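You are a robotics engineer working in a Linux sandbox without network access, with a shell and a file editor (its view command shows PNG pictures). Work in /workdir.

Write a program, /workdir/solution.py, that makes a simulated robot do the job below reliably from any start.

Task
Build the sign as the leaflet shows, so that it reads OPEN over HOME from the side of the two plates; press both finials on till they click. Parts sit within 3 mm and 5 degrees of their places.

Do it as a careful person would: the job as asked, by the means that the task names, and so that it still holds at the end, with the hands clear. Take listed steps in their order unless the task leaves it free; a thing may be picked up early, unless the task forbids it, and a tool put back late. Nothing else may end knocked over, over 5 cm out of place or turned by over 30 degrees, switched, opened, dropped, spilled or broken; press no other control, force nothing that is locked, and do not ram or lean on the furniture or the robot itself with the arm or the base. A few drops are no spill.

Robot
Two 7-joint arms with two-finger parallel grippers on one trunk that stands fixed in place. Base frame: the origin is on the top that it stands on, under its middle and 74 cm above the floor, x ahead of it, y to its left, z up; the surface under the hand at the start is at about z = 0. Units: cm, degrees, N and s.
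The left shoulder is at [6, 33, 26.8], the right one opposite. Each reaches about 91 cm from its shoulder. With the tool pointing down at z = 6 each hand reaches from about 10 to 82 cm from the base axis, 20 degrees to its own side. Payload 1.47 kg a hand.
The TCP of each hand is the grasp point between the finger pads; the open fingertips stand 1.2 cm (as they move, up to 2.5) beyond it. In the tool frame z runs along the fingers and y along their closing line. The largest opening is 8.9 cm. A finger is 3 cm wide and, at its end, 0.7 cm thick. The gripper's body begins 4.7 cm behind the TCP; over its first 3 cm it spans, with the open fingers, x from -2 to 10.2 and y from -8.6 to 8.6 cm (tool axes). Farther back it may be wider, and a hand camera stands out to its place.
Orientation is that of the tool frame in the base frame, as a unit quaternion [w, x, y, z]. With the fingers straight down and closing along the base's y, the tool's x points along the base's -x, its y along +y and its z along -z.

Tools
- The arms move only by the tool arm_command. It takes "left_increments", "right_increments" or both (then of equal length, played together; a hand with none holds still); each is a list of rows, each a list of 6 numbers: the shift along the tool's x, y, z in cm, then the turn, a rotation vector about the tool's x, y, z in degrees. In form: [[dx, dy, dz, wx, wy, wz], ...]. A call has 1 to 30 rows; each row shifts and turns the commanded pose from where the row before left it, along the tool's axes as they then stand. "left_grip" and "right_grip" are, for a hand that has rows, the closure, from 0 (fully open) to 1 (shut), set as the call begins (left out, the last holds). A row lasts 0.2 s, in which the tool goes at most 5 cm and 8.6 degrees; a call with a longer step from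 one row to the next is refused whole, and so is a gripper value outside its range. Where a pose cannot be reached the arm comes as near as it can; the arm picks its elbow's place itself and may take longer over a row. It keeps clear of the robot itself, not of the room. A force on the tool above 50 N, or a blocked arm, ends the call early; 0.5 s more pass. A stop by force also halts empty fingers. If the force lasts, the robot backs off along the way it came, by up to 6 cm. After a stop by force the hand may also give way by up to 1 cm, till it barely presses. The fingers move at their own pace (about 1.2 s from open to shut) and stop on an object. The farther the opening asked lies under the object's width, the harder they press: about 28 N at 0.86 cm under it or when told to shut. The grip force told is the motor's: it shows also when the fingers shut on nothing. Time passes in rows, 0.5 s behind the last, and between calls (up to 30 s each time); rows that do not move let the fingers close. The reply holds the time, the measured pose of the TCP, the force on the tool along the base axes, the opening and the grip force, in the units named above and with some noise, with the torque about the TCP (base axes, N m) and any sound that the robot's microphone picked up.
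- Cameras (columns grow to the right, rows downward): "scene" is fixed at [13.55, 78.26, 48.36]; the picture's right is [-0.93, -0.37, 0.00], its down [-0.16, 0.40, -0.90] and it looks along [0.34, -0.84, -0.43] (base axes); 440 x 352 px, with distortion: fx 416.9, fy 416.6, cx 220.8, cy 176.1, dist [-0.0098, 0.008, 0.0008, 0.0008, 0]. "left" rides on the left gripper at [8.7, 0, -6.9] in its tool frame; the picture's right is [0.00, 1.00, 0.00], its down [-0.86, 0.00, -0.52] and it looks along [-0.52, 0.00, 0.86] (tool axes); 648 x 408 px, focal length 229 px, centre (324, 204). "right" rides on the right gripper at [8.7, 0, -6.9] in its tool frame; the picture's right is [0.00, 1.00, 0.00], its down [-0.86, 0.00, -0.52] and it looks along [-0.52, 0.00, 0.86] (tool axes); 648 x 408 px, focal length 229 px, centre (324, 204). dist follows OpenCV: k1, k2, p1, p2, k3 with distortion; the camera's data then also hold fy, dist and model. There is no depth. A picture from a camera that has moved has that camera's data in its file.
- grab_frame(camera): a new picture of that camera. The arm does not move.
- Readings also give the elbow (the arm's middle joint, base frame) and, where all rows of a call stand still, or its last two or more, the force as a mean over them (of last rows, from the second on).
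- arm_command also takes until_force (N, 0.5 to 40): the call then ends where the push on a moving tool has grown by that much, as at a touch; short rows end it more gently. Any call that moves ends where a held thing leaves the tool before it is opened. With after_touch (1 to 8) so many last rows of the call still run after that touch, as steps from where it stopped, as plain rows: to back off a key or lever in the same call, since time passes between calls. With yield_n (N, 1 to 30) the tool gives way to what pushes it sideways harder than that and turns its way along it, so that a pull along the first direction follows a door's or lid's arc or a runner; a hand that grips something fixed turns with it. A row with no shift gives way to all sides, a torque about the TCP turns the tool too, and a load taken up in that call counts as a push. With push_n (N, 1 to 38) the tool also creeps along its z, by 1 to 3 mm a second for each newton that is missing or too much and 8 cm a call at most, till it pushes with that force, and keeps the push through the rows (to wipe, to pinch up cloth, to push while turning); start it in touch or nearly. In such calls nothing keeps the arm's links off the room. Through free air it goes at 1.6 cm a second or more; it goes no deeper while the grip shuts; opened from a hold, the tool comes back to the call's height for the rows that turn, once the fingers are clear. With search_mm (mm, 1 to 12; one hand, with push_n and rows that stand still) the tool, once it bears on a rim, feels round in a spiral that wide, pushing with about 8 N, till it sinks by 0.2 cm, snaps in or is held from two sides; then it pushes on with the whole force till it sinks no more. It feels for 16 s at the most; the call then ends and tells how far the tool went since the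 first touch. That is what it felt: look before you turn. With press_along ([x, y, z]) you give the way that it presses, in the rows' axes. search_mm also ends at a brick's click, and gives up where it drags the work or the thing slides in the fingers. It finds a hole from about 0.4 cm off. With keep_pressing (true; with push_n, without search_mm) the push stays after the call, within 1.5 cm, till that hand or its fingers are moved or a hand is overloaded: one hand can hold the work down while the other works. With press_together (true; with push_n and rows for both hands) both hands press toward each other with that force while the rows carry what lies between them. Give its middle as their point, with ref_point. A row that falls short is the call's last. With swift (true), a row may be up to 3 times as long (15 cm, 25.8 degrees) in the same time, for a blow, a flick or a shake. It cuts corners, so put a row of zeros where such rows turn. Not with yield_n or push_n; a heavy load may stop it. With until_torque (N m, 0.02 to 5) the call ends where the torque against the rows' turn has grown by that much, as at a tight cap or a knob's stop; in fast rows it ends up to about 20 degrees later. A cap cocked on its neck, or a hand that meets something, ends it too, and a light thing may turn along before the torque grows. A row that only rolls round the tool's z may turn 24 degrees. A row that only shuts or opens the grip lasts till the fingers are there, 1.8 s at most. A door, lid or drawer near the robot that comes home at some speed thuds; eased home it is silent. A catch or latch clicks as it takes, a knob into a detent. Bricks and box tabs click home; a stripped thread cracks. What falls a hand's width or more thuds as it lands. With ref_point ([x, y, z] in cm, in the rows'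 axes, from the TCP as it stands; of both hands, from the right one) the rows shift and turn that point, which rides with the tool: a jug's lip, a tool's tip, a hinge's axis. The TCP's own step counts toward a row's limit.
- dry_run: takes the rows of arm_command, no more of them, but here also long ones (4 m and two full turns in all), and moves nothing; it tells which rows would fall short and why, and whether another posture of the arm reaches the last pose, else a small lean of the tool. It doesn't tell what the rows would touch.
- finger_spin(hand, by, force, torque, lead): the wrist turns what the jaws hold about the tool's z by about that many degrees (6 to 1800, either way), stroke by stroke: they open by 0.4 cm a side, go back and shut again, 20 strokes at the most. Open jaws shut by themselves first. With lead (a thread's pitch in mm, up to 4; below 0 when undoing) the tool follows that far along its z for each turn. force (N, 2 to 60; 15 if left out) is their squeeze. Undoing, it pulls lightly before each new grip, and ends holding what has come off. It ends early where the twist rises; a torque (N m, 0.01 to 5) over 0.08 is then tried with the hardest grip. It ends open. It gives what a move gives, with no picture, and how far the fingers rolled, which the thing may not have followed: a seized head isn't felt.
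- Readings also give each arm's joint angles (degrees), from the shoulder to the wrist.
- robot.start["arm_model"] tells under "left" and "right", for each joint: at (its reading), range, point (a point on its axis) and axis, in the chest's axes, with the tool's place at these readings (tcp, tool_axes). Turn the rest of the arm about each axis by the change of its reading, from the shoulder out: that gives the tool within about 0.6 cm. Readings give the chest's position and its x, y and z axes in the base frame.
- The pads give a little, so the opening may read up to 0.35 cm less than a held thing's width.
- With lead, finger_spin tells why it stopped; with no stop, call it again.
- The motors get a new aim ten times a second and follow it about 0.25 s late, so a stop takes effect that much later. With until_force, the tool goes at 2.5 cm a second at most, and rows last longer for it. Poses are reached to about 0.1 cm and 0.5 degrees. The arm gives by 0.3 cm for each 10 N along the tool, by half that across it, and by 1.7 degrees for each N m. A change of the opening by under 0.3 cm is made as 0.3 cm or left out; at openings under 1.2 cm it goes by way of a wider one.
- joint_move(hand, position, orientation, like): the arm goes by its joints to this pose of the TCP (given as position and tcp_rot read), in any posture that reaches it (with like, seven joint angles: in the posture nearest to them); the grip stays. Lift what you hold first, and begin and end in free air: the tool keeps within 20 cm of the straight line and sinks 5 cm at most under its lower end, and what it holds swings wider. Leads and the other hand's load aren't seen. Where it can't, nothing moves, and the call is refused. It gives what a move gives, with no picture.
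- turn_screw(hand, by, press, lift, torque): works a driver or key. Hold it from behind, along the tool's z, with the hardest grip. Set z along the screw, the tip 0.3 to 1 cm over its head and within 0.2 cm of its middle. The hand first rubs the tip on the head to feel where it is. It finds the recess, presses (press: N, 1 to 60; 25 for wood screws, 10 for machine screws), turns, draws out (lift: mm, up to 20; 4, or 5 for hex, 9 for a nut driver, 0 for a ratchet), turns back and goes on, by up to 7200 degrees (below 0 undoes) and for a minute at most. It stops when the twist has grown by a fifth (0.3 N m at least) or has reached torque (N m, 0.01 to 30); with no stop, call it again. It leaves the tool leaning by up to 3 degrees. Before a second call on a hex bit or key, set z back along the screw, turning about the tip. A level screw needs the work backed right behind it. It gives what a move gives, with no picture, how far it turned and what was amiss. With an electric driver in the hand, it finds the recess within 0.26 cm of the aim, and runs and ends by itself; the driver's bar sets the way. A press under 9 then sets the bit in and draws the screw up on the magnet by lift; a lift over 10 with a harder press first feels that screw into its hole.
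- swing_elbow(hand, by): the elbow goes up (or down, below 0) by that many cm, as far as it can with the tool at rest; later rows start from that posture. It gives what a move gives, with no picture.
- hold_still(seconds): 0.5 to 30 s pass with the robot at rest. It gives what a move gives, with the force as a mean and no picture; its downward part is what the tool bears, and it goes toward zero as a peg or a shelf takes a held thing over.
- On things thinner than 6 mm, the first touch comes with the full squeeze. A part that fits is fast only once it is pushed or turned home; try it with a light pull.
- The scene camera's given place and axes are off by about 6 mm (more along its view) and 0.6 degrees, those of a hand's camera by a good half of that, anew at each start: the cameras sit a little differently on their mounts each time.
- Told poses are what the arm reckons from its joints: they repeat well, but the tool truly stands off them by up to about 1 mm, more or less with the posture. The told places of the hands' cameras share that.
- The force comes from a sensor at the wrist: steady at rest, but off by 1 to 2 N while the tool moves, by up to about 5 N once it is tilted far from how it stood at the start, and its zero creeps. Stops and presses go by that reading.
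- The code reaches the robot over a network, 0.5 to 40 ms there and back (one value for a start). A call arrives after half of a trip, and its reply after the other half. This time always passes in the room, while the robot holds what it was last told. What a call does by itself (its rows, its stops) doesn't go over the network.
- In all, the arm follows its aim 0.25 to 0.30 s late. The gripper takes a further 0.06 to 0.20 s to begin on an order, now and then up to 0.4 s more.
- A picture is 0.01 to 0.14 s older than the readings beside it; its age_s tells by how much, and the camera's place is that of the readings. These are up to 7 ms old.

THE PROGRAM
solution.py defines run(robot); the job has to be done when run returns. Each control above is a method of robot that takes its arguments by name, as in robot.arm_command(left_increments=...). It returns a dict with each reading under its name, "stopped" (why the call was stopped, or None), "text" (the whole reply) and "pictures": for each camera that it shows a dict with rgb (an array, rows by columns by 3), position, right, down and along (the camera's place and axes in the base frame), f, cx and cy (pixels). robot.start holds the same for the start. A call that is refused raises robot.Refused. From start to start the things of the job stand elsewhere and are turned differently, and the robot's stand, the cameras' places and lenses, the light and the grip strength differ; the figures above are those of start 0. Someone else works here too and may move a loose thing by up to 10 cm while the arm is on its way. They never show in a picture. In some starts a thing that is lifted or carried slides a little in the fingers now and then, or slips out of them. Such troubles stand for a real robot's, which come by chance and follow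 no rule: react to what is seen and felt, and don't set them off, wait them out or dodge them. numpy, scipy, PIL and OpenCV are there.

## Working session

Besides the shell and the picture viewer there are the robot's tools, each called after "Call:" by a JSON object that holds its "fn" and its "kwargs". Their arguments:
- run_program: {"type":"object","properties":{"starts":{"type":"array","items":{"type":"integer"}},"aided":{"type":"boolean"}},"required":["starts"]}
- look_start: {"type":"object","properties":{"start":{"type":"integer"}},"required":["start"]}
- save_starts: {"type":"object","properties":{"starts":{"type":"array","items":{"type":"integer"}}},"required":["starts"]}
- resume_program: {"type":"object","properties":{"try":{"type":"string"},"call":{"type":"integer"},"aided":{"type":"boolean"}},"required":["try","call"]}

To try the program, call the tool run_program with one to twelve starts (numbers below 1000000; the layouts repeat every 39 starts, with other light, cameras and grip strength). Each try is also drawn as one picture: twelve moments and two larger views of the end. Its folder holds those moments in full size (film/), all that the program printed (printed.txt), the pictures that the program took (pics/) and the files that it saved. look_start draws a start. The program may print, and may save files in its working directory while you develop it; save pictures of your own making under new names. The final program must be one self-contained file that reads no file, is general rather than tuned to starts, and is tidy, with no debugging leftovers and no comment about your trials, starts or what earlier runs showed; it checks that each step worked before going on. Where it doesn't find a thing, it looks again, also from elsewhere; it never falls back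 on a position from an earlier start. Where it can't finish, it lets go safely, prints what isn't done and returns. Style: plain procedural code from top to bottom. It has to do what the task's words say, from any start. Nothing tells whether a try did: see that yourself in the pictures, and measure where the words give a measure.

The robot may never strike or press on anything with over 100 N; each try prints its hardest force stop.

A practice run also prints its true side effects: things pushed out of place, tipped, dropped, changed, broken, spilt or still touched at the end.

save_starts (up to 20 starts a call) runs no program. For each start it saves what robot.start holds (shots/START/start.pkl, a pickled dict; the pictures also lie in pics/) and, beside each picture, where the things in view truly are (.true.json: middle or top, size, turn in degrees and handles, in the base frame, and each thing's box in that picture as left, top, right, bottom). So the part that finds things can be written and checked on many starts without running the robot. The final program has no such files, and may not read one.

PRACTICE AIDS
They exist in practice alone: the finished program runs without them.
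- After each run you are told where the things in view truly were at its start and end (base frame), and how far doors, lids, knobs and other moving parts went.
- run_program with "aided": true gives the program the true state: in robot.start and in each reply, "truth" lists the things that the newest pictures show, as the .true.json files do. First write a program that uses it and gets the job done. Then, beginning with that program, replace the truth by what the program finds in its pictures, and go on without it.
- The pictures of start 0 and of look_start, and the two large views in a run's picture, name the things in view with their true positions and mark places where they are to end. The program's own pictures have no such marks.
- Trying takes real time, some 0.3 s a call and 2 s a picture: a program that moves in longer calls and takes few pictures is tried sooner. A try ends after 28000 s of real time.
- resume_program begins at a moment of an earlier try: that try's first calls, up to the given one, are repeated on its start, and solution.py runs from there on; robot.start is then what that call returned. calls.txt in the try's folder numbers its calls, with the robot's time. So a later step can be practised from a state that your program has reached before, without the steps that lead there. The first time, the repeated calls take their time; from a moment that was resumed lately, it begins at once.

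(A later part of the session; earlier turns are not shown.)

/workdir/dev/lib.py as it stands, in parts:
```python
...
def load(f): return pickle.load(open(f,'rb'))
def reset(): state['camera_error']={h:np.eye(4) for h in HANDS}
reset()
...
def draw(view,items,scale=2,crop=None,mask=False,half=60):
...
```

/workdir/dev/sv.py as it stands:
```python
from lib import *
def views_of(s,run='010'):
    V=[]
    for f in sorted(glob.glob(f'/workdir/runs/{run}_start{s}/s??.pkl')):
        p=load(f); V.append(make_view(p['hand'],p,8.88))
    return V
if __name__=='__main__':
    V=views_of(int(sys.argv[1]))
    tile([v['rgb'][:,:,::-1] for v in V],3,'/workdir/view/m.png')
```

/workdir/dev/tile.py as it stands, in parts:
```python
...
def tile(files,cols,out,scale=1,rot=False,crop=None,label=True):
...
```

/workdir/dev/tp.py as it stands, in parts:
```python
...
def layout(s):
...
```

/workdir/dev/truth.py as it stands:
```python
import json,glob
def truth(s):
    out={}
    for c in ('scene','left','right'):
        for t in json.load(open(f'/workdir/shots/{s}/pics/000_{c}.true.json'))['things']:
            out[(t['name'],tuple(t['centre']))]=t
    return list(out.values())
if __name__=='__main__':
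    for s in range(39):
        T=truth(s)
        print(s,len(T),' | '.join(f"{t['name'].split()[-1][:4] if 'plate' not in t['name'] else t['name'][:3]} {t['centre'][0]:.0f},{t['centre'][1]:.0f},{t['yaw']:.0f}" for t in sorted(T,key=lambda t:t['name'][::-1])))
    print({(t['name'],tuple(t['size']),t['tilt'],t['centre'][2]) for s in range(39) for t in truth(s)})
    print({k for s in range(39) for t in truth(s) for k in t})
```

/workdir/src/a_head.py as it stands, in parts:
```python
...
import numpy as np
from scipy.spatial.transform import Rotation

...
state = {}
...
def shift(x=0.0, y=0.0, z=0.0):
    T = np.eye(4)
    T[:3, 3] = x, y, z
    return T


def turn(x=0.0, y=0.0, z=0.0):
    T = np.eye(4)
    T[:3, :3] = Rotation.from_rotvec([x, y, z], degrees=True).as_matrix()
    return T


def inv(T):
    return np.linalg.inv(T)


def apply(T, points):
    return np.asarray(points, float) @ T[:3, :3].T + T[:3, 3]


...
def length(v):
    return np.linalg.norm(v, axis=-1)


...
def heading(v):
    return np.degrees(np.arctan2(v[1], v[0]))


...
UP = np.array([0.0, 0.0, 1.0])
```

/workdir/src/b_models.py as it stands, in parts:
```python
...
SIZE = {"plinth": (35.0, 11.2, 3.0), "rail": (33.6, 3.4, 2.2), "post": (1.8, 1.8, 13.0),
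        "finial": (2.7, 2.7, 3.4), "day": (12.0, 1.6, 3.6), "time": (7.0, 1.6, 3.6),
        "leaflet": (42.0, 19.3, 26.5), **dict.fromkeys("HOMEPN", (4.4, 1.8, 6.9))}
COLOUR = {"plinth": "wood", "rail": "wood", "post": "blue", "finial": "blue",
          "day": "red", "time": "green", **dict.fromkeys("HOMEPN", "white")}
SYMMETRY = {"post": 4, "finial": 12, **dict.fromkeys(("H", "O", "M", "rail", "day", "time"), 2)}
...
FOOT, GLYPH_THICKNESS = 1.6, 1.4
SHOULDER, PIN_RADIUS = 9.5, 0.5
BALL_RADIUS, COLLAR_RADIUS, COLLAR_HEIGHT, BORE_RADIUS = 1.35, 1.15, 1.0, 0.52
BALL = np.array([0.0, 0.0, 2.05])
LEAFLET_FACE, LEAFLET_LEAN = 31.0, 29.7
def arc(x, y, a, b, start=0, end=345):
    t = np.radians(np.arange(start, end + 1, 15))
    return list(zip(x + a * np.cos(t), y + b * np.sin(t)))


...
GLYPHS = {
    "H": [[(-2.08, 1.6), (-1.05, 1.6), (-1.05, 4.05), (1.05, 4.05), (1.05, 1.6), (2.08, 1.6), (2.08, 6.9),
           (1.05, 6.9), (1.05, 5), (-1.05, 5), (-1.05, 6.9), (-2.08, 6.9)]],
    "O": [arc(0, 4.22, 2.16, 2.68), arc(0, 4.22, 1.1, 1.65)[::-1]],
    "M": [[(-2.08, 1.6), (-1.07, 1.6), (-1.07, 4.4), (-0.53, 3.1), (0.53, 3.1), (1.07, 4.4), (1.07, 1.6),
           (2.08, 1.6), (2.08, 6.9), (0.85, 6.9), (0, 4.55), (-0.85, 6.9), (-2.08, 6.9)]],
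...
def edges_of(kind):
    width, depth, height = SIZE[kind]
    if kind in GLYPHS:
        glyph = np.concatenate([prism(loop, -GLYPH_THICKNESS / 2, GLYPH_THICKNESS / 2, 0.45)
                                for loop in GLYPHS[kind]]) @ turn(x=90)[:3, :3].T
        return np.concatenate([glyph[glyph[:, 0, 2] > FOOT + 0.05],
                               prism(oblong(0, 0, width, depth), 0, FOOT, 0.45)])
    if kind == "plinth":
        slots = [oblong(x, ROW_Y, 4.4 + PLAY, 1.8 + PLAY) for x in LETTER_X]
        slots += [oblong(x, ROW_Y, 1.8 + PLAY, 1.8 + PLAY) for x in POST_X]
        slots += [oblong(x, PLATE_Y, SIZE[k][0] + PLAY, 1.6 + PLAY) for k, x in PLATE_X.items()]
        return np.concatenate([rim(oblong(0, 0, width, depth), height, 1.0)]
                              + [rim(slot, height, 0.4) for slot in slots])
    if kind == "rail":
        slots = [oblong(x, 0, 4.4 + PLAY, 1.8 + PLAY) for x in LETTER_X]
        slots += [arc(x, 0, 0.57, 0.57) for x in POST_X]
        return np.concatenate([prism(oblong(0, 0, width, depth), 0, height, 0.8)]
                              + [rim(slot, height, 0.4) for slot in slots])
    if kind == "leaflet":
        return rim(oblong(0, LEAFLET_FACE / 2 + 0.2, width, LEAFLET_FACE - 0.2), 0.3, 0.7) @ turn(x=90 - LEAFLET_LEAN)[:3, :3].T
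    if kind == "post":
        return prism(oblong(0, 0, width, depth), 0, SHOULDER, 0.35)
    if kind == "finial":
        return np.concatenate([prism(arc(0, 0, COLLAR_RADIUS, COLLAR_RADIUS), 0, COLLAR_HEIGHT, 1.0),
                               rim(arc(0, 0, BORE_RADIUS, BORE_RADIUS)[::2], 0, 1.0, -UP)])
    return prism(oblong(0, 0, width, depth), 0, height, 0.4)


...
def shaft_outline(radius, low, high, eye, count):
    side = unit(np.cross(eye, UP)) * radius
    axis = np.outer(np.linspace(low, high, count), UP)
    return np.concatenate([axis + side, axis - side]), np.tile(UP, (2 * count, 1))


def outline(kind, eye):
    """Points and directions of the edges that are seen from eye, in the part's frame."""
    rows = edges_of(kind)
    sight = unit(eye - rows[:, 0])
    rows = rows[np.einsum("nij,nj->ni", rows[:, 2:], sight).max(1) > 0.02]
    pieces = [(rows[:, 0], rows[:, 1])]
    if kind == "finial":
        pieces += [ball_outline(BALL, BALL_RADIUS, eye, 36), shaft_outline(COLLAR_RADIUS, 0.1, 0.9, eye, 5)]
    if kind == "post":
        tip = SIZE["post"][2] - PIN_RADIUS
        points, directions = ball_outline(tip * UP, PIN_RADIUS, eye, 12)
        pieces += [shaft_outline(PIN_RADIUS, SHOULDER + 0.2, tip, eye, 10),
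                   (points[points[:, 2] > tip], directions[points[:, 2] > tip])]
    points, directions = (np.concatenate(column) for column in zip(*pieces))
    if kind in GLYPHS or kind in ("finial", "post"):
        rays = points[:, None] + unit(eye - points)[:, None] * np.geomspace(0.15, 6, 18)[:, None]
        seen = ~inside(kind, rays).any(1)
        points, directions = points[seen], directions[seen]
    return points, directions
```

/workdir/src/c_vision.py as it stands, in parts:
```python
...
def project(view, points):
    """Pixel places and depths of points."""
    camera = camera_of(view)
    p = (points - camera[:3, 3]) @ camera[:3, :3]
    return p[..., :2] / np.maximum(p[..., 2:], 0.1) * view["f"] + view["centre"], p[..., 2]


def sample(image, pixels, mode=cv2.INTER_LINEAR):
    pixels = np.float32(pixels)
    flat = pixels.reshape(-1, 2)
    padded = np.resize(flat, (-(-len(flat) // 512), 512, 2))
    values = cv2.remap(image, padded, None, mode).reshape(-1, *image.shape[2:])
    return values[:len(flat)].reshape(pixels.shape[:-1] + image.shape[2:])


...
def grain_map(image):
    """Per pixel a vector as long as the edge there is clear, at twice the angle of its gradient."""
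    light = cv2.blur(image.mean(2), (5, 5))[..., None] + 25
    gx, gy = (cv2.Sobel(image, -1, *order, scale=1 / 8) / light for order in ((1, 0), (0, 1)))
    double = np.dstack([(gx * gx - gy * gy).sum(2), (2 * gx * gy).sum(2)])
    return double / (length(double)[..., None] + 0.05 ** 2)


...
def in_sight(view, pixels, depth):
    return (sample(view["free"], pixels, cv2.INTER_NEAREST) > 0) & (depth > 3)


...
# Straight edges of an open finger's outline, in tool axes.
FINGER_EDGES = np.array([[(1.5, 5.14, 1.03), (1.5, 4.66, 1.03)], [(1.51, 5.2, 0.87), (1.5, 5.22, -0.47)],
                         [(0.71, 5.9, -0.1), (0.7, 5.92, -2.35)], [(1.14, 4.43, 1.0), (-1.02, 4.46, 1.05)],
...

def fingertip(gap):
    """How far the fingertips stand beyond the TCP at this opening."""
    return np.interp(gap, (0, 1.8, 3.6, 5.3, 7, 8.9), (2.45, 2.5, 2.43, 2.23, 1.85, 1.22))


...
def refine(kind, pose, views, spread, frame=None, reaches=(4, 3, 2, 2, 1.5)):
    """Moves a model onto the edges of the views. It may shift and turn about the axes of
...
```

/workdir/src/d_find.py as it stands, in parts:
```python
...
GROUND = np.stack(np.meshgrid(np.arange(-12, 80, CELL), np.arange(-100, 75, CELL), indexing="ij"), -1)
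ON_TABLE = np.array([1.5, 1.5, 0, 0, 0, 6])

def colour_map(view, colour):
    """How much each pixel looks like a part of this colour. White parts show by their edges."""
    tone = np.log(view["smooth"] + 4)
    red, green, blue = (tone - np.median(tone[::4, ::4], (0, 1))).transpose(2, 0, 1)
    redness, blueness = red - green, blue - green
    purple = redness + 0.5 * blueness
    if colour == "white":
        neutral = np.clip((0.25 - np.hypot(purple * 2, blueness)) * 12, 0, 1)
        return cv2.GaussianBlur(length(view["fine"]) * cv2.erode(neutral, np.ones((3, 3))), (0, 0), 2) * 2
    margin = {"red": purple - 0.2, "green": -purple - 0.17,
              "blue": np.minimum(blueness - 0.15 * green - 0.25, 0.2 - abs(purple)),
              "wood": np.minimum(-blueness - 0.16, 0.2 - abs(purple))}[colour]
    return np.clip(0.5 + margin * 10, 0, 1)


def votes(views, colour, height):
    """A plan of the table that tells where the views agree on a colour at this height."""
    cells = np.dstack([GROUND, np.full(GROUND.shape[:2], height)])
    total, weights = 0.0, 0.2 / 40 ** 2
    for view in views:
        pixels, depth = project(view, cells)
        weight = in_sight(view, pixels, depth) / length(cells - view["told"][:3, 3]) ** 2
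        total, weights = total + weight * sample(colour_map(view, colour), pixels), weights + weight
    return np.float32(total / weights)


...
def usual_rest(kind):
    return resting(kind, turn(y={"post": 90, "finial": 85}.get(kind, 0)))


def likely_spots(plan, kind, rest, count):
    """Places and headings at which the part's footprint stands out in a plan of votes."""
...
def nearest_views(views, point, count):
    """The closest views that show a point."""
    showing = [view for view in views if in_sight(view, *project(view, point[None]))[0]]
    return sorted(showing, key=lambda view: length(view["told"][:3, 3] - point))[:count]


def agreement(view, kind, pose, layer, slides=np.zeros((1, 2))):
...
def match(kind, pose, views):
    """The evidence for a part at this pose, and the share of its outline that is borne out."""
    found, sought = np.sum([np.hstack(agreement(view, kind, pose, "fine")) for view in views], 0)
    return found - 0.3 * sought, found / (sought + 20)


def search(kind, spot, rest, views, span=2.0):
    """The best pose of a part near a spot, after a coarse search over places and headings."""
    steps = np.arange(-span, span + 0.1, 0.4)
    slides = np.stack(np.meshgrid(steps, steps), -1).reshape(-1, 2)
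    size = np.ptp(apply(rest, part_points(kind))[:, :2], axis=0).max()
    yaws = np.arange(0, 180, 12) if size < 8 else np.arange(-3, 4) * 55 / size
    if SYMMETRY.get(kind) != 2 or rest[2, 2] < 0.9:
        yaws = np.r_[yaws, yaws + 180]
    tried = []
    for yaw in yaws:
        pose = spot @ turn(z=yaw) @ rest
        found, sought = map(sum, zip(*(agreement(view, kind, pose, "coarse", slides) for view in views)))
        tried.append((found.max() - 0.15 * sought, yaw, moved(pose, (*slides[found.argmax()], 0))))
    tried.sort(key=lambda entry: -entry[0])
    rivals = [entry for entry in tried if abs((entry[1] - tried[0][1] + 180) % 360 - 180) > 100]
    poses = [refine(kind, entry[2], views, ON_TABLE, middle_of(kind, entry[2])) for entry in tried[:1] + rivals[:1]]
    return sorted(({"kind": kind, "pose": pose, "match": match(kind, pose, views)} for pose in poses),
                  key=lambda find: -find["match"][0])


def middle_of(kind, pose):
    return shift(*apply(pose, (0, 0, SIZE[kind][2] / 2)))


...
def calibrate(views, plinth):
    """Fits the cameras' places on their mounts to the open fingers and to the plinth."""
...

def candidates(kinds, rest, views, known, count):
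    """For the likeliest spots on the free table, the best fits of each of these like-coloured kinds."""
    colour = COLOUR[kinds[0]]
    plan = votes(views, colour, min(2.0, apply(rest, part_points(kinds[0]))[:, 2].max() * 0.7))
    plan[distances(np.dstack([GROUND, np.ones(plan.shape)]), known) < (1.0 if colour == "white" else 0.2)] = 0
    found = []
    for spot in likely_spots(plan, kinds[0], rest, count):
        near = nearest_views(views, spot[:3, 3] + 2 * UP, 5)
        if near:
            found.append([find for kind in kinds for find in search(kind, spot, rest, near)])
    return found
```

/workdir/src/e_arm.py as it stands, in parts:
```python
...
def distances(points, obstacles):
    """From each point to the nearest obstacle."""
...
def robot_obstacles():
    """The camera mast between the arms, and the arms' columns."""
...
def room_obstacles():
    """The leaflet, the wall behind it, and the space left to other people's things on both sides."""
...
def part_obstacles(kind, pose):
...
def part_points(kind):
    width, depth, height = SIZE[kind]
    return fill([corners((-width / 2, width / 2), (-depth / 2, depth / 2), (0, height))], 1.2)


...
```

View /workdir/view/m.png

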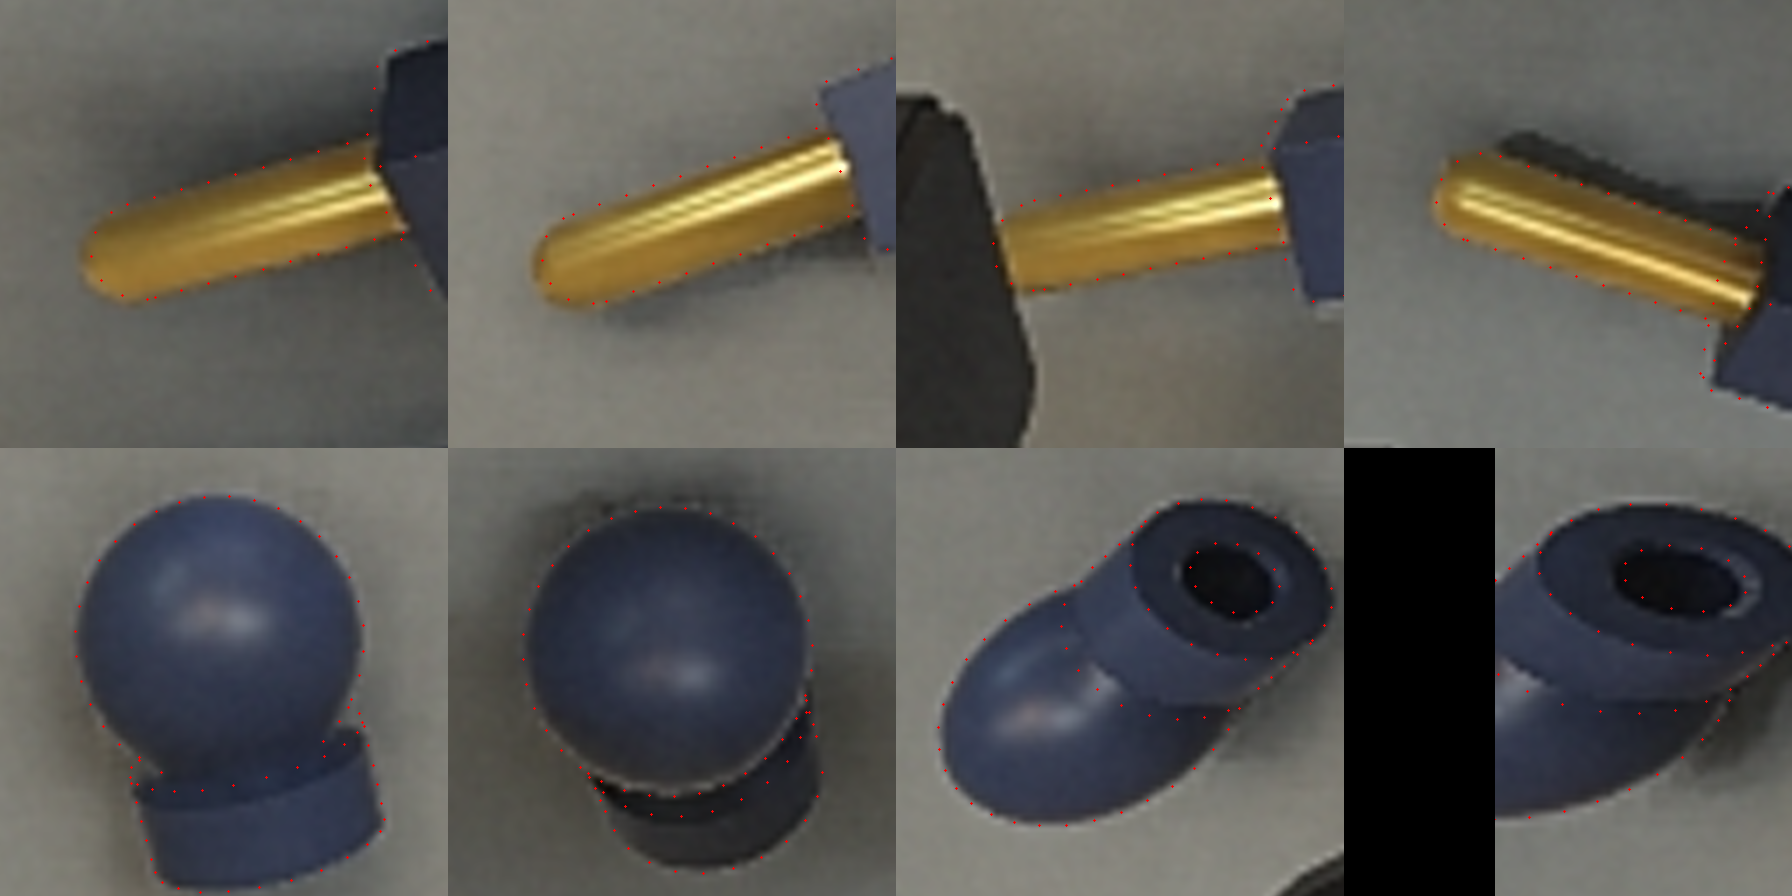

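```bash
cd /workdir; python - <<'E'
s=open('/workdir/src/b_models.py').read()
s=s.replace('SHOULDER, PIN_RADIUS = 9.5, 0.5','SHOULDER, PIN_RADIUS = 9.4, 0.45').replace('= 1.35, 1.15, 1.0, 0.52','= 1.33, 1.12, 0.86, 0.58').replace('shaft_outline(COLLAR_RADIUS, 0.1, 0.9, eye, 5)','shaft_outline(COLLAR_RADIUS, 0.1, 0.76, eye, 5)').replace('arc(x, 0, 0.57, 0.57)','arc(x, 0, 0.58, 0.58)')
open('/workdir/src/b_models.py','w').write(s)
s=open('/workdir/src/c_vision.py').read()
a=s.index('FINGER_EDGES = '); b=s.index('def fingertip')
s=s[:a]+'''FINGER_EDGES = np.array([[(1.52, 5.13, 1.03), (1.52, 4.64, 1.03)], [(1.52, 5.2, 0.85), (1.51, 5.22, -0.49)],
                         [(0.72, 5.9, -0.12), (0.71, 5.92, -2.36)], [(1.12, 4.43, 1.01), (-1.03, 4.45, 1.05)],
                         [(-1.4, 4.43, 0.78), (-1.43, 4.44, -2.41)], [(0.61, 6.7, -3.46), (0.6, 7.44, -4.18)]])


'''+s[b:]
open('/workdir/src/c_vision.py','w').write(s)
E
cd dev; cat > t13.py <<'E'
from tp import *
S=[0,3,5,7,19,20,21,22,23,24,29,30]
LF=load('leaflets.pkl'); ims=[]
def cm(view,sig):
    return cv2.GaussianBlur(length(view["coarse"]),(0,0),sig)
def votes2(views,heights,sig=2.5,eps=.03):
    total, weights = 0.0, 0.2 / 40 ** 2
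    for view in views:
        m=np.log(cm(view,sig)/eps+1)
        for h in heights:
            cells = np.dstack([GROUND, np.full(GROUND.shape[:2], h)])
            pixels, depth = project(view, cells)
            weight = in_sight(view, pixels, depth) / length(cells - view["told"][:3, 3]) ** 2
            total, weights = total + weight * sample(m, pixels), weights + weight
    return np.float32(np.expm1(total / weights)*eps*3)
for s in S:
    state['camera_error']=load(f'/workdir/runs/010_start{s}/cam.pkl'); V=views_of(s); L,_=layout(s); st=load(f'/workdir/shots/{s}/start.pkl'); state['arm_model']=st['arm_model']; state['leaflet']=LF[s]
    known=room_obstacles()+robot_obstacles()+[o for k,T in L if k not in GLYPHS and k!='leaflet' for o in part_obstacles(k,T)]
    out=[]
    for plan in (votes(V,'white',2.0),votes2(V,(1.5,3.5,5.5)),votes2(V,(3.5,5.5),1.5)):
        plan[distances(np.dstack([GROUND, np.ones(plan.shape)]), known) < 1.5] = 0
        sp=np.array([x[:2,3] for x in likely_spots(plan,'H',usual_rest('H'),40)])
        out.append(sorted([int(np.argmax(d<2.2)) if d.min()<2.2 else 99 for k,T in L if k in GLYPHS for d in [length(sp-T[:2,3])]]))
        if s in(0,19,22): ims.append(np.dstack([np.uint8(np.clip(plan,0,1)*255)[::-1,::-1]]*3))
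    print(s,out)
tile(ims,3,'/workdir/view/m.png',1.7)
E
python t13.py
```

```text
0 [[0, 1, 2, 3, 4, 5, 7, 13], [2, 5, 7, 8, 9, 10, 12, 18], [3, 6, 7, 9, 13, 17, 24, 25]]
3 [[0, 1, 2, 3, 4, 5, 6, 8], [7, 15, 16, 20, 23, 24, 27, 32], [9, 18, 19, 24, 25, 27, 35, 99]]
5 [[1, 2, 3, 4, 6, 7, 8, 9], [1, 4, 7, 8, 10, 11, 12, 16], [6, 7, 9, 14, 17, 20, 22, 27]]
7 [[0, 1, 2, 3, 4, 5, 6, 9], [1, 2, 3, 5, 10, 19, 34, 99], [7, 13, 15, 16, 22, 34, 99, 99]]
19 [[0, 1, 3, 4, 5, 6, 9, 16], [2, 3, 10, 13, 25, 26, 33, 99], [3, 6, 22, 24, 25, 26, 33, 99]]
20 [[0, 2, 3, 4, 6, 8, 12, 99], [1, 2, 5, 6, 8, 14, 20, 99], [4, 7, 11, 14, 19, 34, 35, 99]]
21 [[0, 1, 2, 3, 5, 6, 7, 9], [3, 16, 17, 18, 21, 23, 24, 99], [10, 14, 17, 22, 24, 25, 26, 99]]
22 [[0, 1, 3, 4, 6, 7, 18, 24], [4, 8, 9, 12, 14, 16, 33, 99], [6, 17, 18, 24, 27, 36, 99, 99]]
23 [[1, 2, 3, 4, 7, 8, 10, 22], [0, 1, 5, 11, 12, 15, 20, 22], [9, 11, 21, 27, 28, 29, 32, 35]]
24 [[0, 1, 2, 3, 4, 5, 6, 7], [0, 1, 2, 4, 5, 7, 21, 26], [0, 9, 11, 14, 16, 17, 34, 37]]
29 [[0, 1, 2, 3, 5, 6, 7, 11], [0, 1, 5, 11, 14, 17, 25, 39], [5, 12, 22, 26, 28, 31, 34, 38]]
30 [[0, 1, 2, 3, 4, 5, 8, 11], [0, 1, 3, 4, 6, 7, 11, 20], [6, 9, 10, 12, 13, 18, 19, 29]]
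```

View /workdir/view/m.png

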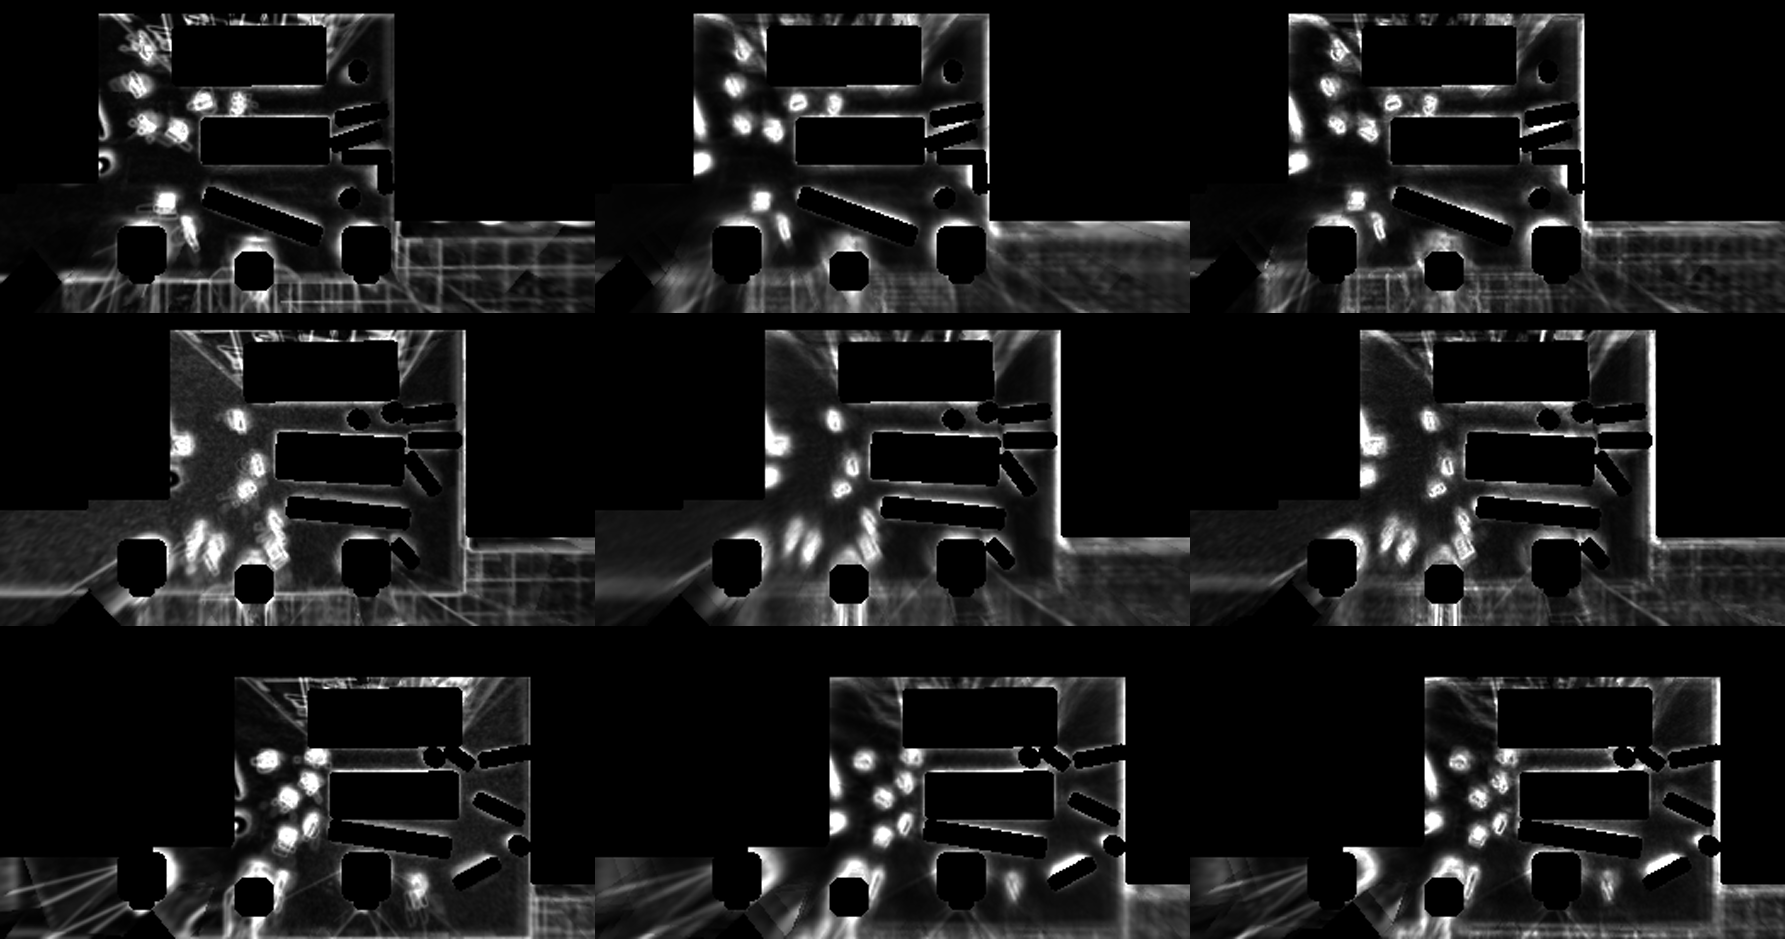

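```bash
cd /workdir; python - <<'E'
s=open('/workdir/src/d_find.py').read()
a=s.index('def candidates(')
s=s[:a]+'''def tint(kind, pose, views):
    """How much of the part's colour the views show along its middle."""
    if COLOUR[kind] == "white":
        return 1.0
    width, _, height = SIZE[kind]
    share = np.linspace(-1, 1, 9)[:, None]
    points = apply(pose, {"post": 4.7 * UP + share * 4 * UP, "finial": BALL + share * 0.8 * UP}.get(
        kind, 0.9 * height * UP + share * (0.45 * width, 0, 0)))
    shown = np.concatenate([sample(colour_map(view, COLOUR[kind]), pixels)[in_sight(view, pixels, depth)]
                            for view in views for pixels, depth in [project(view, points)]])
    return shown.sum() / (len(shown) + 1)


def fits_near(kinds, spot, rest, views):
    """The best fits of each of these like-sized kinds near a spot."""
    views = nearest_views(views, spot[:3, 3] + 2 * UP, 5)
    if not views:
        return []
    first = search(kinds[0], spot, rest, views[:4], 3.0, 0.5)[0]
    if first["match"][1] < 0.6 * LEAST_MATCH[COLOUR[kinds[0]]]:
        return []
    finds = [find for kind in kinds for find in search(kind, first["pose"] @ inv(rest), rest, views, 1.2, 0.3)]
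    return [find for find in finds if find["match"][1] > LEAST_MATCH[COLOUR[find["kind"]]]
            and tint(find["kind"], find["pose"], views) > 0.4]


def overlap(a, b):
    points = apply(a["pose"], part_points(a["kind"]))
    return distances(points, part_obstacles(b["kind"], b["pose"])).min() < -0.4


def locate(parts, views, rests):
    """Looks on the free table for parts that are alike in colour and size, and sets their poses."""
    kinds = sorted({part["kind"] for part in parts})
    white = kinds[0] in GLYPHS
    others = [part for part in state["parts"] if part["pose"] is not None]
    taken = robot_obstacles() + room_obstacles()[:2] + [
        box for part in others for box in part_obstacles(part["kind"], part["pose"])]
    plan = votes(views, COLOUR[kinds[0]], 1.8 if white else 1.3)
    plan[distances(np.dstack([GROUND, np.ones(plan.shape)]), taken) < (1.2 if white else 0.2)] = 0
    plan[(GROUND[..., 0] < -3) | (abs(GROUND[..., 1] - state["leaflet"][1, 3] - 2) > 50)] = 0
    spots = []
    for rest in rests:
        for spot in likely_spots(plan, kinds[0], rest, 30 if white else len(parts) + 2):
            finds = [find for find in fits_near(kinds, spot, rest, views)
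                     if not any(overlap(find, part) for part in others)]
            if finds:
                spots.append(sorted(finds, key=lambda find: -find["match"][0]))
    kept = []
    for finds in sorted(spots, key=lambda finds: -finds[0]["match"][1]):
        if len(kept) < len(parts) and not any(overlap(finds[0], rival[0]) for rival in kept):
            kept.append(finds)
    best = [[next((find for find in finds if find["kind"] == part["kind"]), None) for finds in kept] for part in parts]
    evidence = np.array([[find["match"][0] if find else -1e6 for find in row] for row in best]).reshape(len(parts), -1)
    for i, j in zip(*linear_sum_assignment(-evidence)):
        if best[i][j]:
            parts[i]["pose"] = best[i][j]["pose"]
            parts[i]["finds"] = kept[j]
'''
s=s.replace('''def search(kind, spot, rest, views, span=2.0):
    """The best pose of a part near a spot, after a coarse search over places and headings."""
    steps = np.arange(-span, span + 0.1, 0.4)''','''def search(kind, spot, rest, views, span, step):
    """The best poses of a part near a spot, one each way round, after a coarse search."""
    steps = np.arange(-span, span + 0.1, step)''')
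s=s.replace('''ON_TABLE = np''','''LEAST_MATCH = {"white": 0.33, "wood": 0.45, "red": 0.42, "green": 0.42, "blue": 0.42}
ON_TABLE = np''')
s=s.replace('''    """How much each pixel looks like a part of this colour. White parts show by their edges."""
    tone''','''    """How much each pixel looks like a part of this colour. White parts show by their edges."""
    if colour not in view:
        view[colour] = likeness(view, colour)
    return view[colour]


def likeness(view, colour):
    tone''')
open('/workdir/src/d_find.py','w').write(s)
s=open('/workdir/src/a_head.py').read()
s=s.replace('from scipy.spatial','from scipy.optimize import linear_sum_assignment\nfrom scipy.spatial')
open('/workdir/src/a_head.py','w').write(s)
E
cd dev; cat > t7.py <<'E'
from tp import *
S=list(map(int,sys.argv[1:])) or [0,3,5,7,19,20,21,22,23,24,29,30]
LF=load('leaflets.pkl')
for s in S:
    reset(); V=views_of(s); L,_=layout(s); t=time.time(); st=load(f'/workdir/shots/{s}/start.pkl'); state['arm_model']=st['arm_model']
    pl={'kind':'plinth','pose':dict(L)['plinth']}; calibrate(V,pl); state['leaflet']=LF[s]
    def err(f):
        c=middle_of(f['kind'],f['pose'])[:3,3]; k,T=min([x for x in L if x[0]!='leaflet'],key=lambda x:length(middle_of(*x)[:3,3]-c)); d=length(middle_of(k,T)[:3,3]-c)
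        ax=2 if k in('post','finial') else 0; a=(heading(f['pose'][:3,ax])-heading(T[:3,ax])+90)%360-90
        if SYMMETRY.get(k)==2: a=(a+90)%180-90
        return '' if d<.3 and abs(a)<4 and k==f['kind'] else f" BAD({k}:{d:.2f},{a:.0f})"
    state['parts']=[pl]+[{'kind':k,'pose':None} for k in['rail','day','time','post','post','finial','finial',*'HOMEOPEN']]
    for g in(['rail'],['day'],['time'],['post'],['finial'],GLYPHS):
        P=[p for p in state['parts'] if p['kind'] in g]; locate(P,V,[usual_rest(P[0]['kind'])])
    def d(p):
        if p['pose'] is None: return p['kind']+' MISSING'
        me=[f for f in p['finds'] if f['pose'] is p['pose']][0]; riv=[f['match'][0] for f in p['finds'] if f is not me]
        return f"{p['kind'][:3]} {me['match'][1]:.2f}"+(f"/{me['match'][0]-max(riv):.0f}" if riv else '')+err(p)
    print(s,round(time.time()-t),' '.join(d(p) for p in state['parts'][1:]),flush=True)
E
(python t7.py 0 3 5 7 19 20 > /tmp/a.txt 2>&1 &  OMP_NUM_THREADS=1 python t7.py 21 22 23 24 29 30 > /tmp/b.txt 2>&1; wait); cat /tmp/a.txt /tmp/b.txt
```

```text
0 60 rai 0.90 day 0.83 tim 0.77/4 pos 0.79/384 pos 0.79/399 fin 0.70/270 fin 0.61 H 0.45/75 O 0.52/45 M 0.45/1 E 0.57/130 O 0.50/5 P 0.56/102 E 0.51/12 N MISSING
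3 65 rai 0.91 day 0.84 tim 0.75 pos 0.74 pos 0.76 fin 0.68 fin 0.65 H 0.55/3 O 0.58/10 M 0.60/1 E 0.61/149 O 0.55/1 P 0.61/115 E 0.61/131 N 0.64/97
5 43 rai 0.88 day 0.80 tim 0.70 pos 0.66 pos 0.66 fin 0.62/133 fin 0.51 H 0.60/1 O 0.64/1 M 0.55/1 E 0.65/43 O 0.47/0 P 0.57/198 E 0.58/67 N 0.55/182
7 50 rai 0.89 day 0.85 tim 0.72/0 pos 0.73 pos 0.68 fin 0.66 fin 0.70/181 H 0.58/3 O 0.58/47 M 0.56/153 E 0.60/30 O 0.53/2 P 0.66/97 E MISSING N MISSING
19 49 rai 0.87 day 0.82 tim 0.69/166 pos 0.72 pos 0.69 fin 0.65 fin 0.68/284 H 0.54/9 O 0.53/1 M MISSING E 0.44/129 O 0.49/2 P 0.68/115 E 0.43/118 N 0.49/153
20 48 rai 0.88 day 0.80 tim 0.65 pos 0.73/275 pos 0.74 fin 0.69 fin 0.71/240 H 0.56/1 O 0.50/0 M 0.44/0 E 0.57/53 O 0.46/7 P 0.51/129 E 0.69/43 N 0.55/124
21 60 rai 0.89 day 0.83 tim 0.75 pos 0.77 pos 0.72 fin 0.69 fin 0.68 H 0.46/2 O 0.52/1 M 0.41/1 E 0.60/104 O 0.49/12 P 0.56/233 E 0.47/7 N 0.51/83
22 66 rai 0.91 day 0.90 tim 0.69 pos 0.76 pos 0.76 fin 0.79 fin 0.70 H 0.50/3 O 0.61/8 M 0.53/2 E 0.55/153 O 0.55/0 P 0.65/243 E 0.46/79 N 0.52/94
23 46 rai 0.88 day 0.77 tim 0.74/246 pos 0.65 pos 0.74 fin 0.63 fin 0.57/69 H 0.56/2 O 0.48/0 M 0.47/2 E 0.47/48 O 0.54/2 P 0.56/92 E 0.52/114 N 0.55/62
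24 60 rai 0.80 day 0.50 tim 0.71 pos 0.65 pos 0.66 fin 0.64 fin 0.68 H 0.38/1 O 0.61/1 M 0.62/42 E 0.57/96 O 0.40/23 P 0.52/100 E 0.60/169 N 0.43
29 48 rai 0.89 day 0.71 tim 0.76/368 pos 0.74 pos 0.74/340 fin 0.70/317 fin 0.68/217 H 0.51/0 O 0.55/170 M 0.53/3 E 0.57/127 O 0.52/2 P 0.66/185 E 0.61/52 N 0.60/167
30 51 rai 0.88 day 0.81 tim 0.78/190 pos 0.65 pos 0.68 fin 0.63/148 finial MISSING H 0.42/80 O 0.56/0 M 0.55/1 E 0.50/-2 O 0.49/6 P 0.60/115 E 0.50/100 N 0.48/139
```

```bash
cd /workdir/dev; cat > t14.py <<'E'
from tp import *
LF=load('leaflets.pkl'); ims=[]
for s,xy in((0,(48.8,4.6)),(7,(67.3,15.2)),(7,(8.4,7.7)),(19,(14.2,16.6)),(30,(65.1,-42.1)),(24,(61.8,-26.3)),(24,(14,48.9)),(30,(29.5,15))):
    state['camera_error']=load(f'/workdir/runs/010_start{s}/cam.pkl'); V=views_of(s); L,_=layout(s); st=load(f'/workdir/shots/{s}/start.pkl'); state['arm_model']=st['arm_model']; state['leaflet']=LF[s]
    k,T=min(L,key=lambda x:length(middle_of(*x)[:2,3]-xy)); near=nearest_views(V,middle_of(k,T)[:3,3],5)
    kinds=sorted(GLYPHS) if k in GLYPHS else [k]
    F=fits_near(kinds,shift(xy[0]+1,xy[1]-1),usual_rest(k),V); F.sort(key=lambda f:-f['match'][0])
    print(s,k,len(near),match(k,T,near),tint(k,T,near),[(f['kind'],np.round(f['match'],2).tolist()) for f in F[:3]])
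    ims+=[draw(v,[],3,middle_of(k,T)[:3,3],half=35) for v in near]+[np.zeros((210,210,3),np.uint8)]*(5-len(near))
tile(ims,10,'/workdir/view/m.png',.9)
E
python t14.py
```

```text
0 N 5 (333.8702006108865, 0.48078539750869564) 1.0 [('N', [424.75, 0.53]), ('M', [288.66, 0.45]), ('H', [243.73, 0.43])]
7 E 2 (-51.94636299708495, 0.21271017840375325) 1.0 []
7 N 5 (255.9902729876593, 0.46736921973721274) 1.0 [('N', [311.48, 0.5]), ('M', [170.04, 0.41]), ('M', [167.88, 0.41])]
19 M 5 (32.76358649705537, 0.3186178503357019) 1.0 []
30 finial 4 (69.80666616606132, 0.38912640783723573) 0.48348072 []
24 day 4 (249.5968918117029, 0.48634146433912234) 0.64967513 []
24 H 5 (108.15886050606031, 0.3734731918684051) 1.0 [('H', [111.03, 0.38]), ('H', [110.06, 0.38])]
30 N 5 (246.86048687786837, 0.45863084804619847) 1.0 [('N', [283.42, 0.48]), ('M', [144.23, 0.39]), ('H', [98.06, 0.36])]
```

View /workdir/view/m.png

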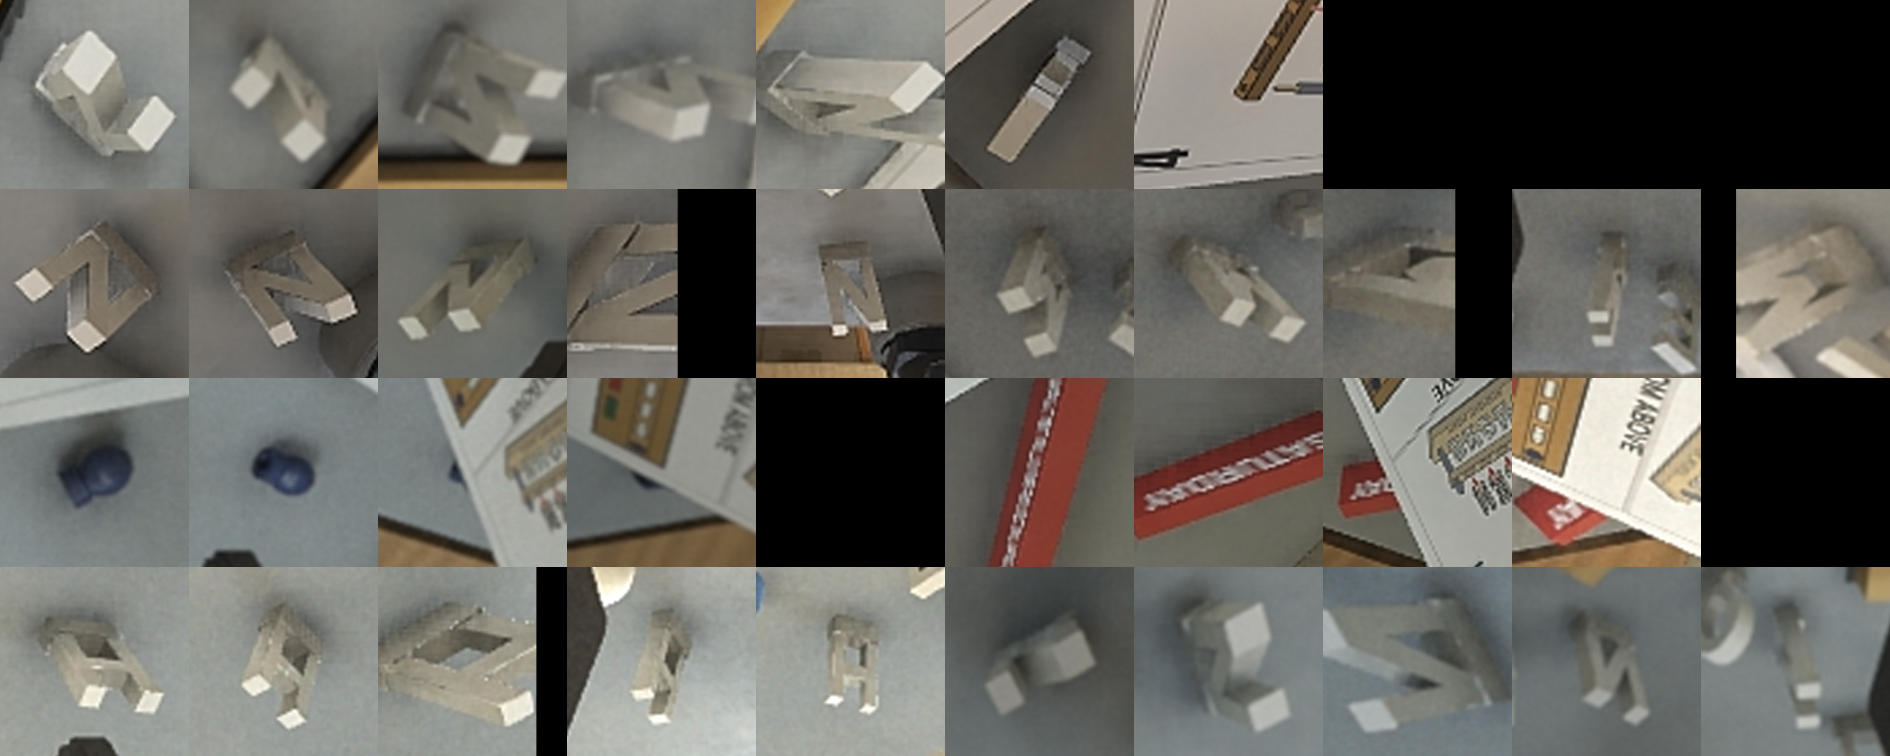

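```bash
cd /workdir/dev; cat > t15.py <<'E'
from tp import *
import cProfile,pstats
s=0; LF=load('leaflets.pkl')
state['camera_error']=load(f'/workdir/runs/010_start{s}/cam.pkl'); V=views_of(s); L,_=layout(s)
pr=cProfile.Profile(); pr.enable()
F=fits_near(sorted(GLYPHS),shift(49,5),usual_rest('H'),V)
pr.disable(); pstats.Stats(pr).sort_stats('tottime').print_stats(12)
E
python t15.py | tail -22
```

```text
         369332 function calls in 2.741 seconds

   Ordered by: internal time
   List reduced from 214 to 12 due to restriction <12>

   ncalls  tottime  percall  cumtime  percall filename:lineno(function)
     1203    0.284    0.000    1.058    0.001 /workdir/src/b_models.py:144(outline)
     3098    0.249    0.000    0.249    0.000 {remap}
      863    0.208    0.000    1.756    0.002 /workdir/src/d_find.py:79(agreement)
     6890    0.205    0.000    0.236    0.000 /workdir/src/c_vision.py:11(project)
     1203    0.160    0.000    0.246    0.000 /workdir/src/b_models.py:115(inside)
    13152    0.160    0.000    0.160    0.000 {method 'reduce' of 'numpy.ufunc' objects}
      340    0.139    0.000    0.495    0.001 /workdir/src/c_vision.py:107(find_edges)
     3098    0.072    0.000    0.438    0.000 /workdir/src/c_vision.py:18(sample)
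```

```bash
cd /workdir; python - <<'E'
s=open('/workdir/src/a_head.py').read()
s=s.replace('return np.linalg.norm(v, axis=-1)','return np.sqrt(np.einsum("...i,...i", v, v))')
s=s.replace('''def inv(T):
    return np.linalg.inv(T)
''','''def inv(T):
    back = np.eye(4)
    back[:3, :3], back[:3, 3] = T[:3, :3].T, -T[:3, 3] @ T[:3, :3]
    return back
''')
open('/workdir/src/a_head.py','w').write(s)
s=open('/workdir/src/b_models.py').read()
s=s.replace('np.geomspace(0.15, 6, 18)[:, None]','0.15 * 1.3 ** np.arange(14)[:, None]')
open('/workdir/src/b_models.py','w').write(s)
s=open('/workdir/src/c_vision.py').read()
s=s.replace('''    pixels = np.float32(pixels)
    flat = pixels.reshape(-1, 2)
    padded = np.resize(flat, (-(-len(flat) // 512), 512, 2))
    values = cv2.remap(image, padded, None, mode).reshape(-1, *image.shape[2:])
''','''    flat = pixels.reshape(-1, 2)
    padded = np.zeros((len(flat) // 256 + 1, 256, 2), np.float32)
    padded.reshape(-1, 2)[:len(flat)] = flat
    values = cv2.remap(image, padded, None, mode).reshape(-1, *image.shape[2:])
''')
s=s.replace('''    return double / (length(double)[..., None] + 0.05 ** 2)''','''    power = length(double)[..., None]
    return double / (power + max(GC[0] ** 2, GC[1] * np.median(power[::3, ::3])))''').replace('MOUNT = ','GC=[.03,4]\nMOUNT = ')
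open('/workdir/src/c_vision.py','w').write(s)
s=open('/workdir/src/d_find.py').read()
s=s.replace('''        weight = in_sight(view, pixels, depth) / length(cells - view["told"][:3, 3]) ** 2
''','''        weight = (in_sight(view, pixels, depth) & ~behind_leaflet(view, cells)) / length(cells - view["told"][:3, 3]) ** 2
''')
s=s.replace('''def votes(views''','''def behind_leaflet(view, points):
    if state["leaflet"] is None:
        return np.zeros(points.shape[:-1], bool)
    face = inv(state["leaflet"] @ turn(x=-LEAFLET_LEAN))
    eye, points = apply(face, view["told"][:3, 3]), apply(face, points)
    crossing = eye + (points - eye) * (eye[1] / (eye[1] - np.maximum(points[..., 1:2], 0.1)))
    return (points[..., 1] > 0) & (abs(crossing[..., 0]) < 21.5) & (crossing[..., 2] < LEAFLET_FACE + 1)


def votes(views''')
s=s.replace('''    showing = [view for view in views if in_sight(view, *project(view, point[None]))[0]]
''','''    showing = [view for view in views
               if in_sight(view, *project(view, point[None]))[0] and not behind_leaflet(view, point) and distances(
                   np.linspace(view["told"][:3, 3], point, 20), robot_obstacles()).min() > 0]
''')
s=s.replace('''    rivals = [entry for entry in tried if abs((entry[1] - tried[0][1] + 180) % 360 - 180) > 100]
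''','''    rivals = [entry for entry in tried if one_sided and abs((entry[1] - tried[0][1]) % 360 - 180) < 60]
''').replace('''    if SYMMETRY.get(kind) != 2 or rest[2, 2] < 0.9:
''','''    one_sided = SYMMETRY.get(kind) != 2 or rest[2, 2] < 0.9
    if one_sided:
''')
open('/workdir/src/d_find.py','w').write(s)
E
cd dev; sed -i "s/^def reset(): state\['camera_error'\]=/def reset(): state['leaflet']=None; state['camera_error']=/" lib.py; cat > t16.py <<'E'
from tp import *
LF=load('leaflets.pkl'); GC[:]=map(float,sys.argv[1:3]); R=[];M=[];FP=[]
rng=np.random.default_rng(0)
for s in [0,3,5,19,20,21,22,23,24,29,30]:
    state['camera_error']=load(f'/workdir/runs/010_start{s}/cam.pkl'); V=views_of(s); L,_=layout(s); st=load(f'/workdir/shots/{s}/start.pkl'); state['arm_model']=st['arm_model']; state['leaflet']=LF[s]
    for k,T in L:
        if k not in GLYPHS: continue
        near=nearest_views(V,middle_of(k,T)[:3,3],5); T=refine(k,T,near,ON_TABLE)
        sc={(c,f):match(c,refine(c,T@turn(z=f),near,ON_TABLE,reaches=(2,2,1.5)),near) for c in GLYPHS for f in((0,) if c in 'HOM' else (0,180))}
        me=sc.pop((k,0)); R.append(me[1]); M.append(me[0]-max(v[0] for v in sc.values()))
    for xy in((12,33),(12,-34),(7,2),(LF[s][0,3]-1,LF[s][1,3]+22)):
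        near=nearest_views(V,np.array((*xy,2.)),5)
        if near: FP.append(search('O',shift(*xy),usual_rest('O'),near,2,.4)[0]['match'][1])
print(GC,'ratio',np.percentile(R,(0,5,25,50)),'margin',np.sort(M)[:8].round(),np.median(M),'false',np.sort(FP)[-5:])
E
export OMP_NUM_THREADS=1 OPENBLAS_NUM_THREADS=1; (python t16.py .05 0 & python t16.py .03 4; wait; python t16.py .02 3 & python t16.py .012 2; wait)
```

```text
[0.05, 0.0] ratio [0.316 0.408 0.487 0.538] margin [ 7. 11. 12. 20. 44. 45. 48. 50.] 110.69966697649332 false [0.223 0.223 0.225 0.243 0.244]
[0.03, 4.0] ratio [0.353 0.452 0.534 0.58 ] margin [11. 15. 17. 21. 47. 48. 49. 53.] 116.24341448862583 false [0.256 0.258 0.277 0.278 0.31 ]
[0.02, 3.0] ratio [0.366 0.463 0.552 0.599] margin [12. 16. 17. 24. 47. 48. 50. 53.] 117.91068944041031 false [0.28  0.287 0.304 0.305 0.354]
[0.012, 2.0] ratio [0.381 0.475 0.567 0.61 ] margin [12. 15. 20. 27. 47. 48. 51. 52.] 117.31935227367948 false [0.297 0.308 0.332 0.339 0.388]
```

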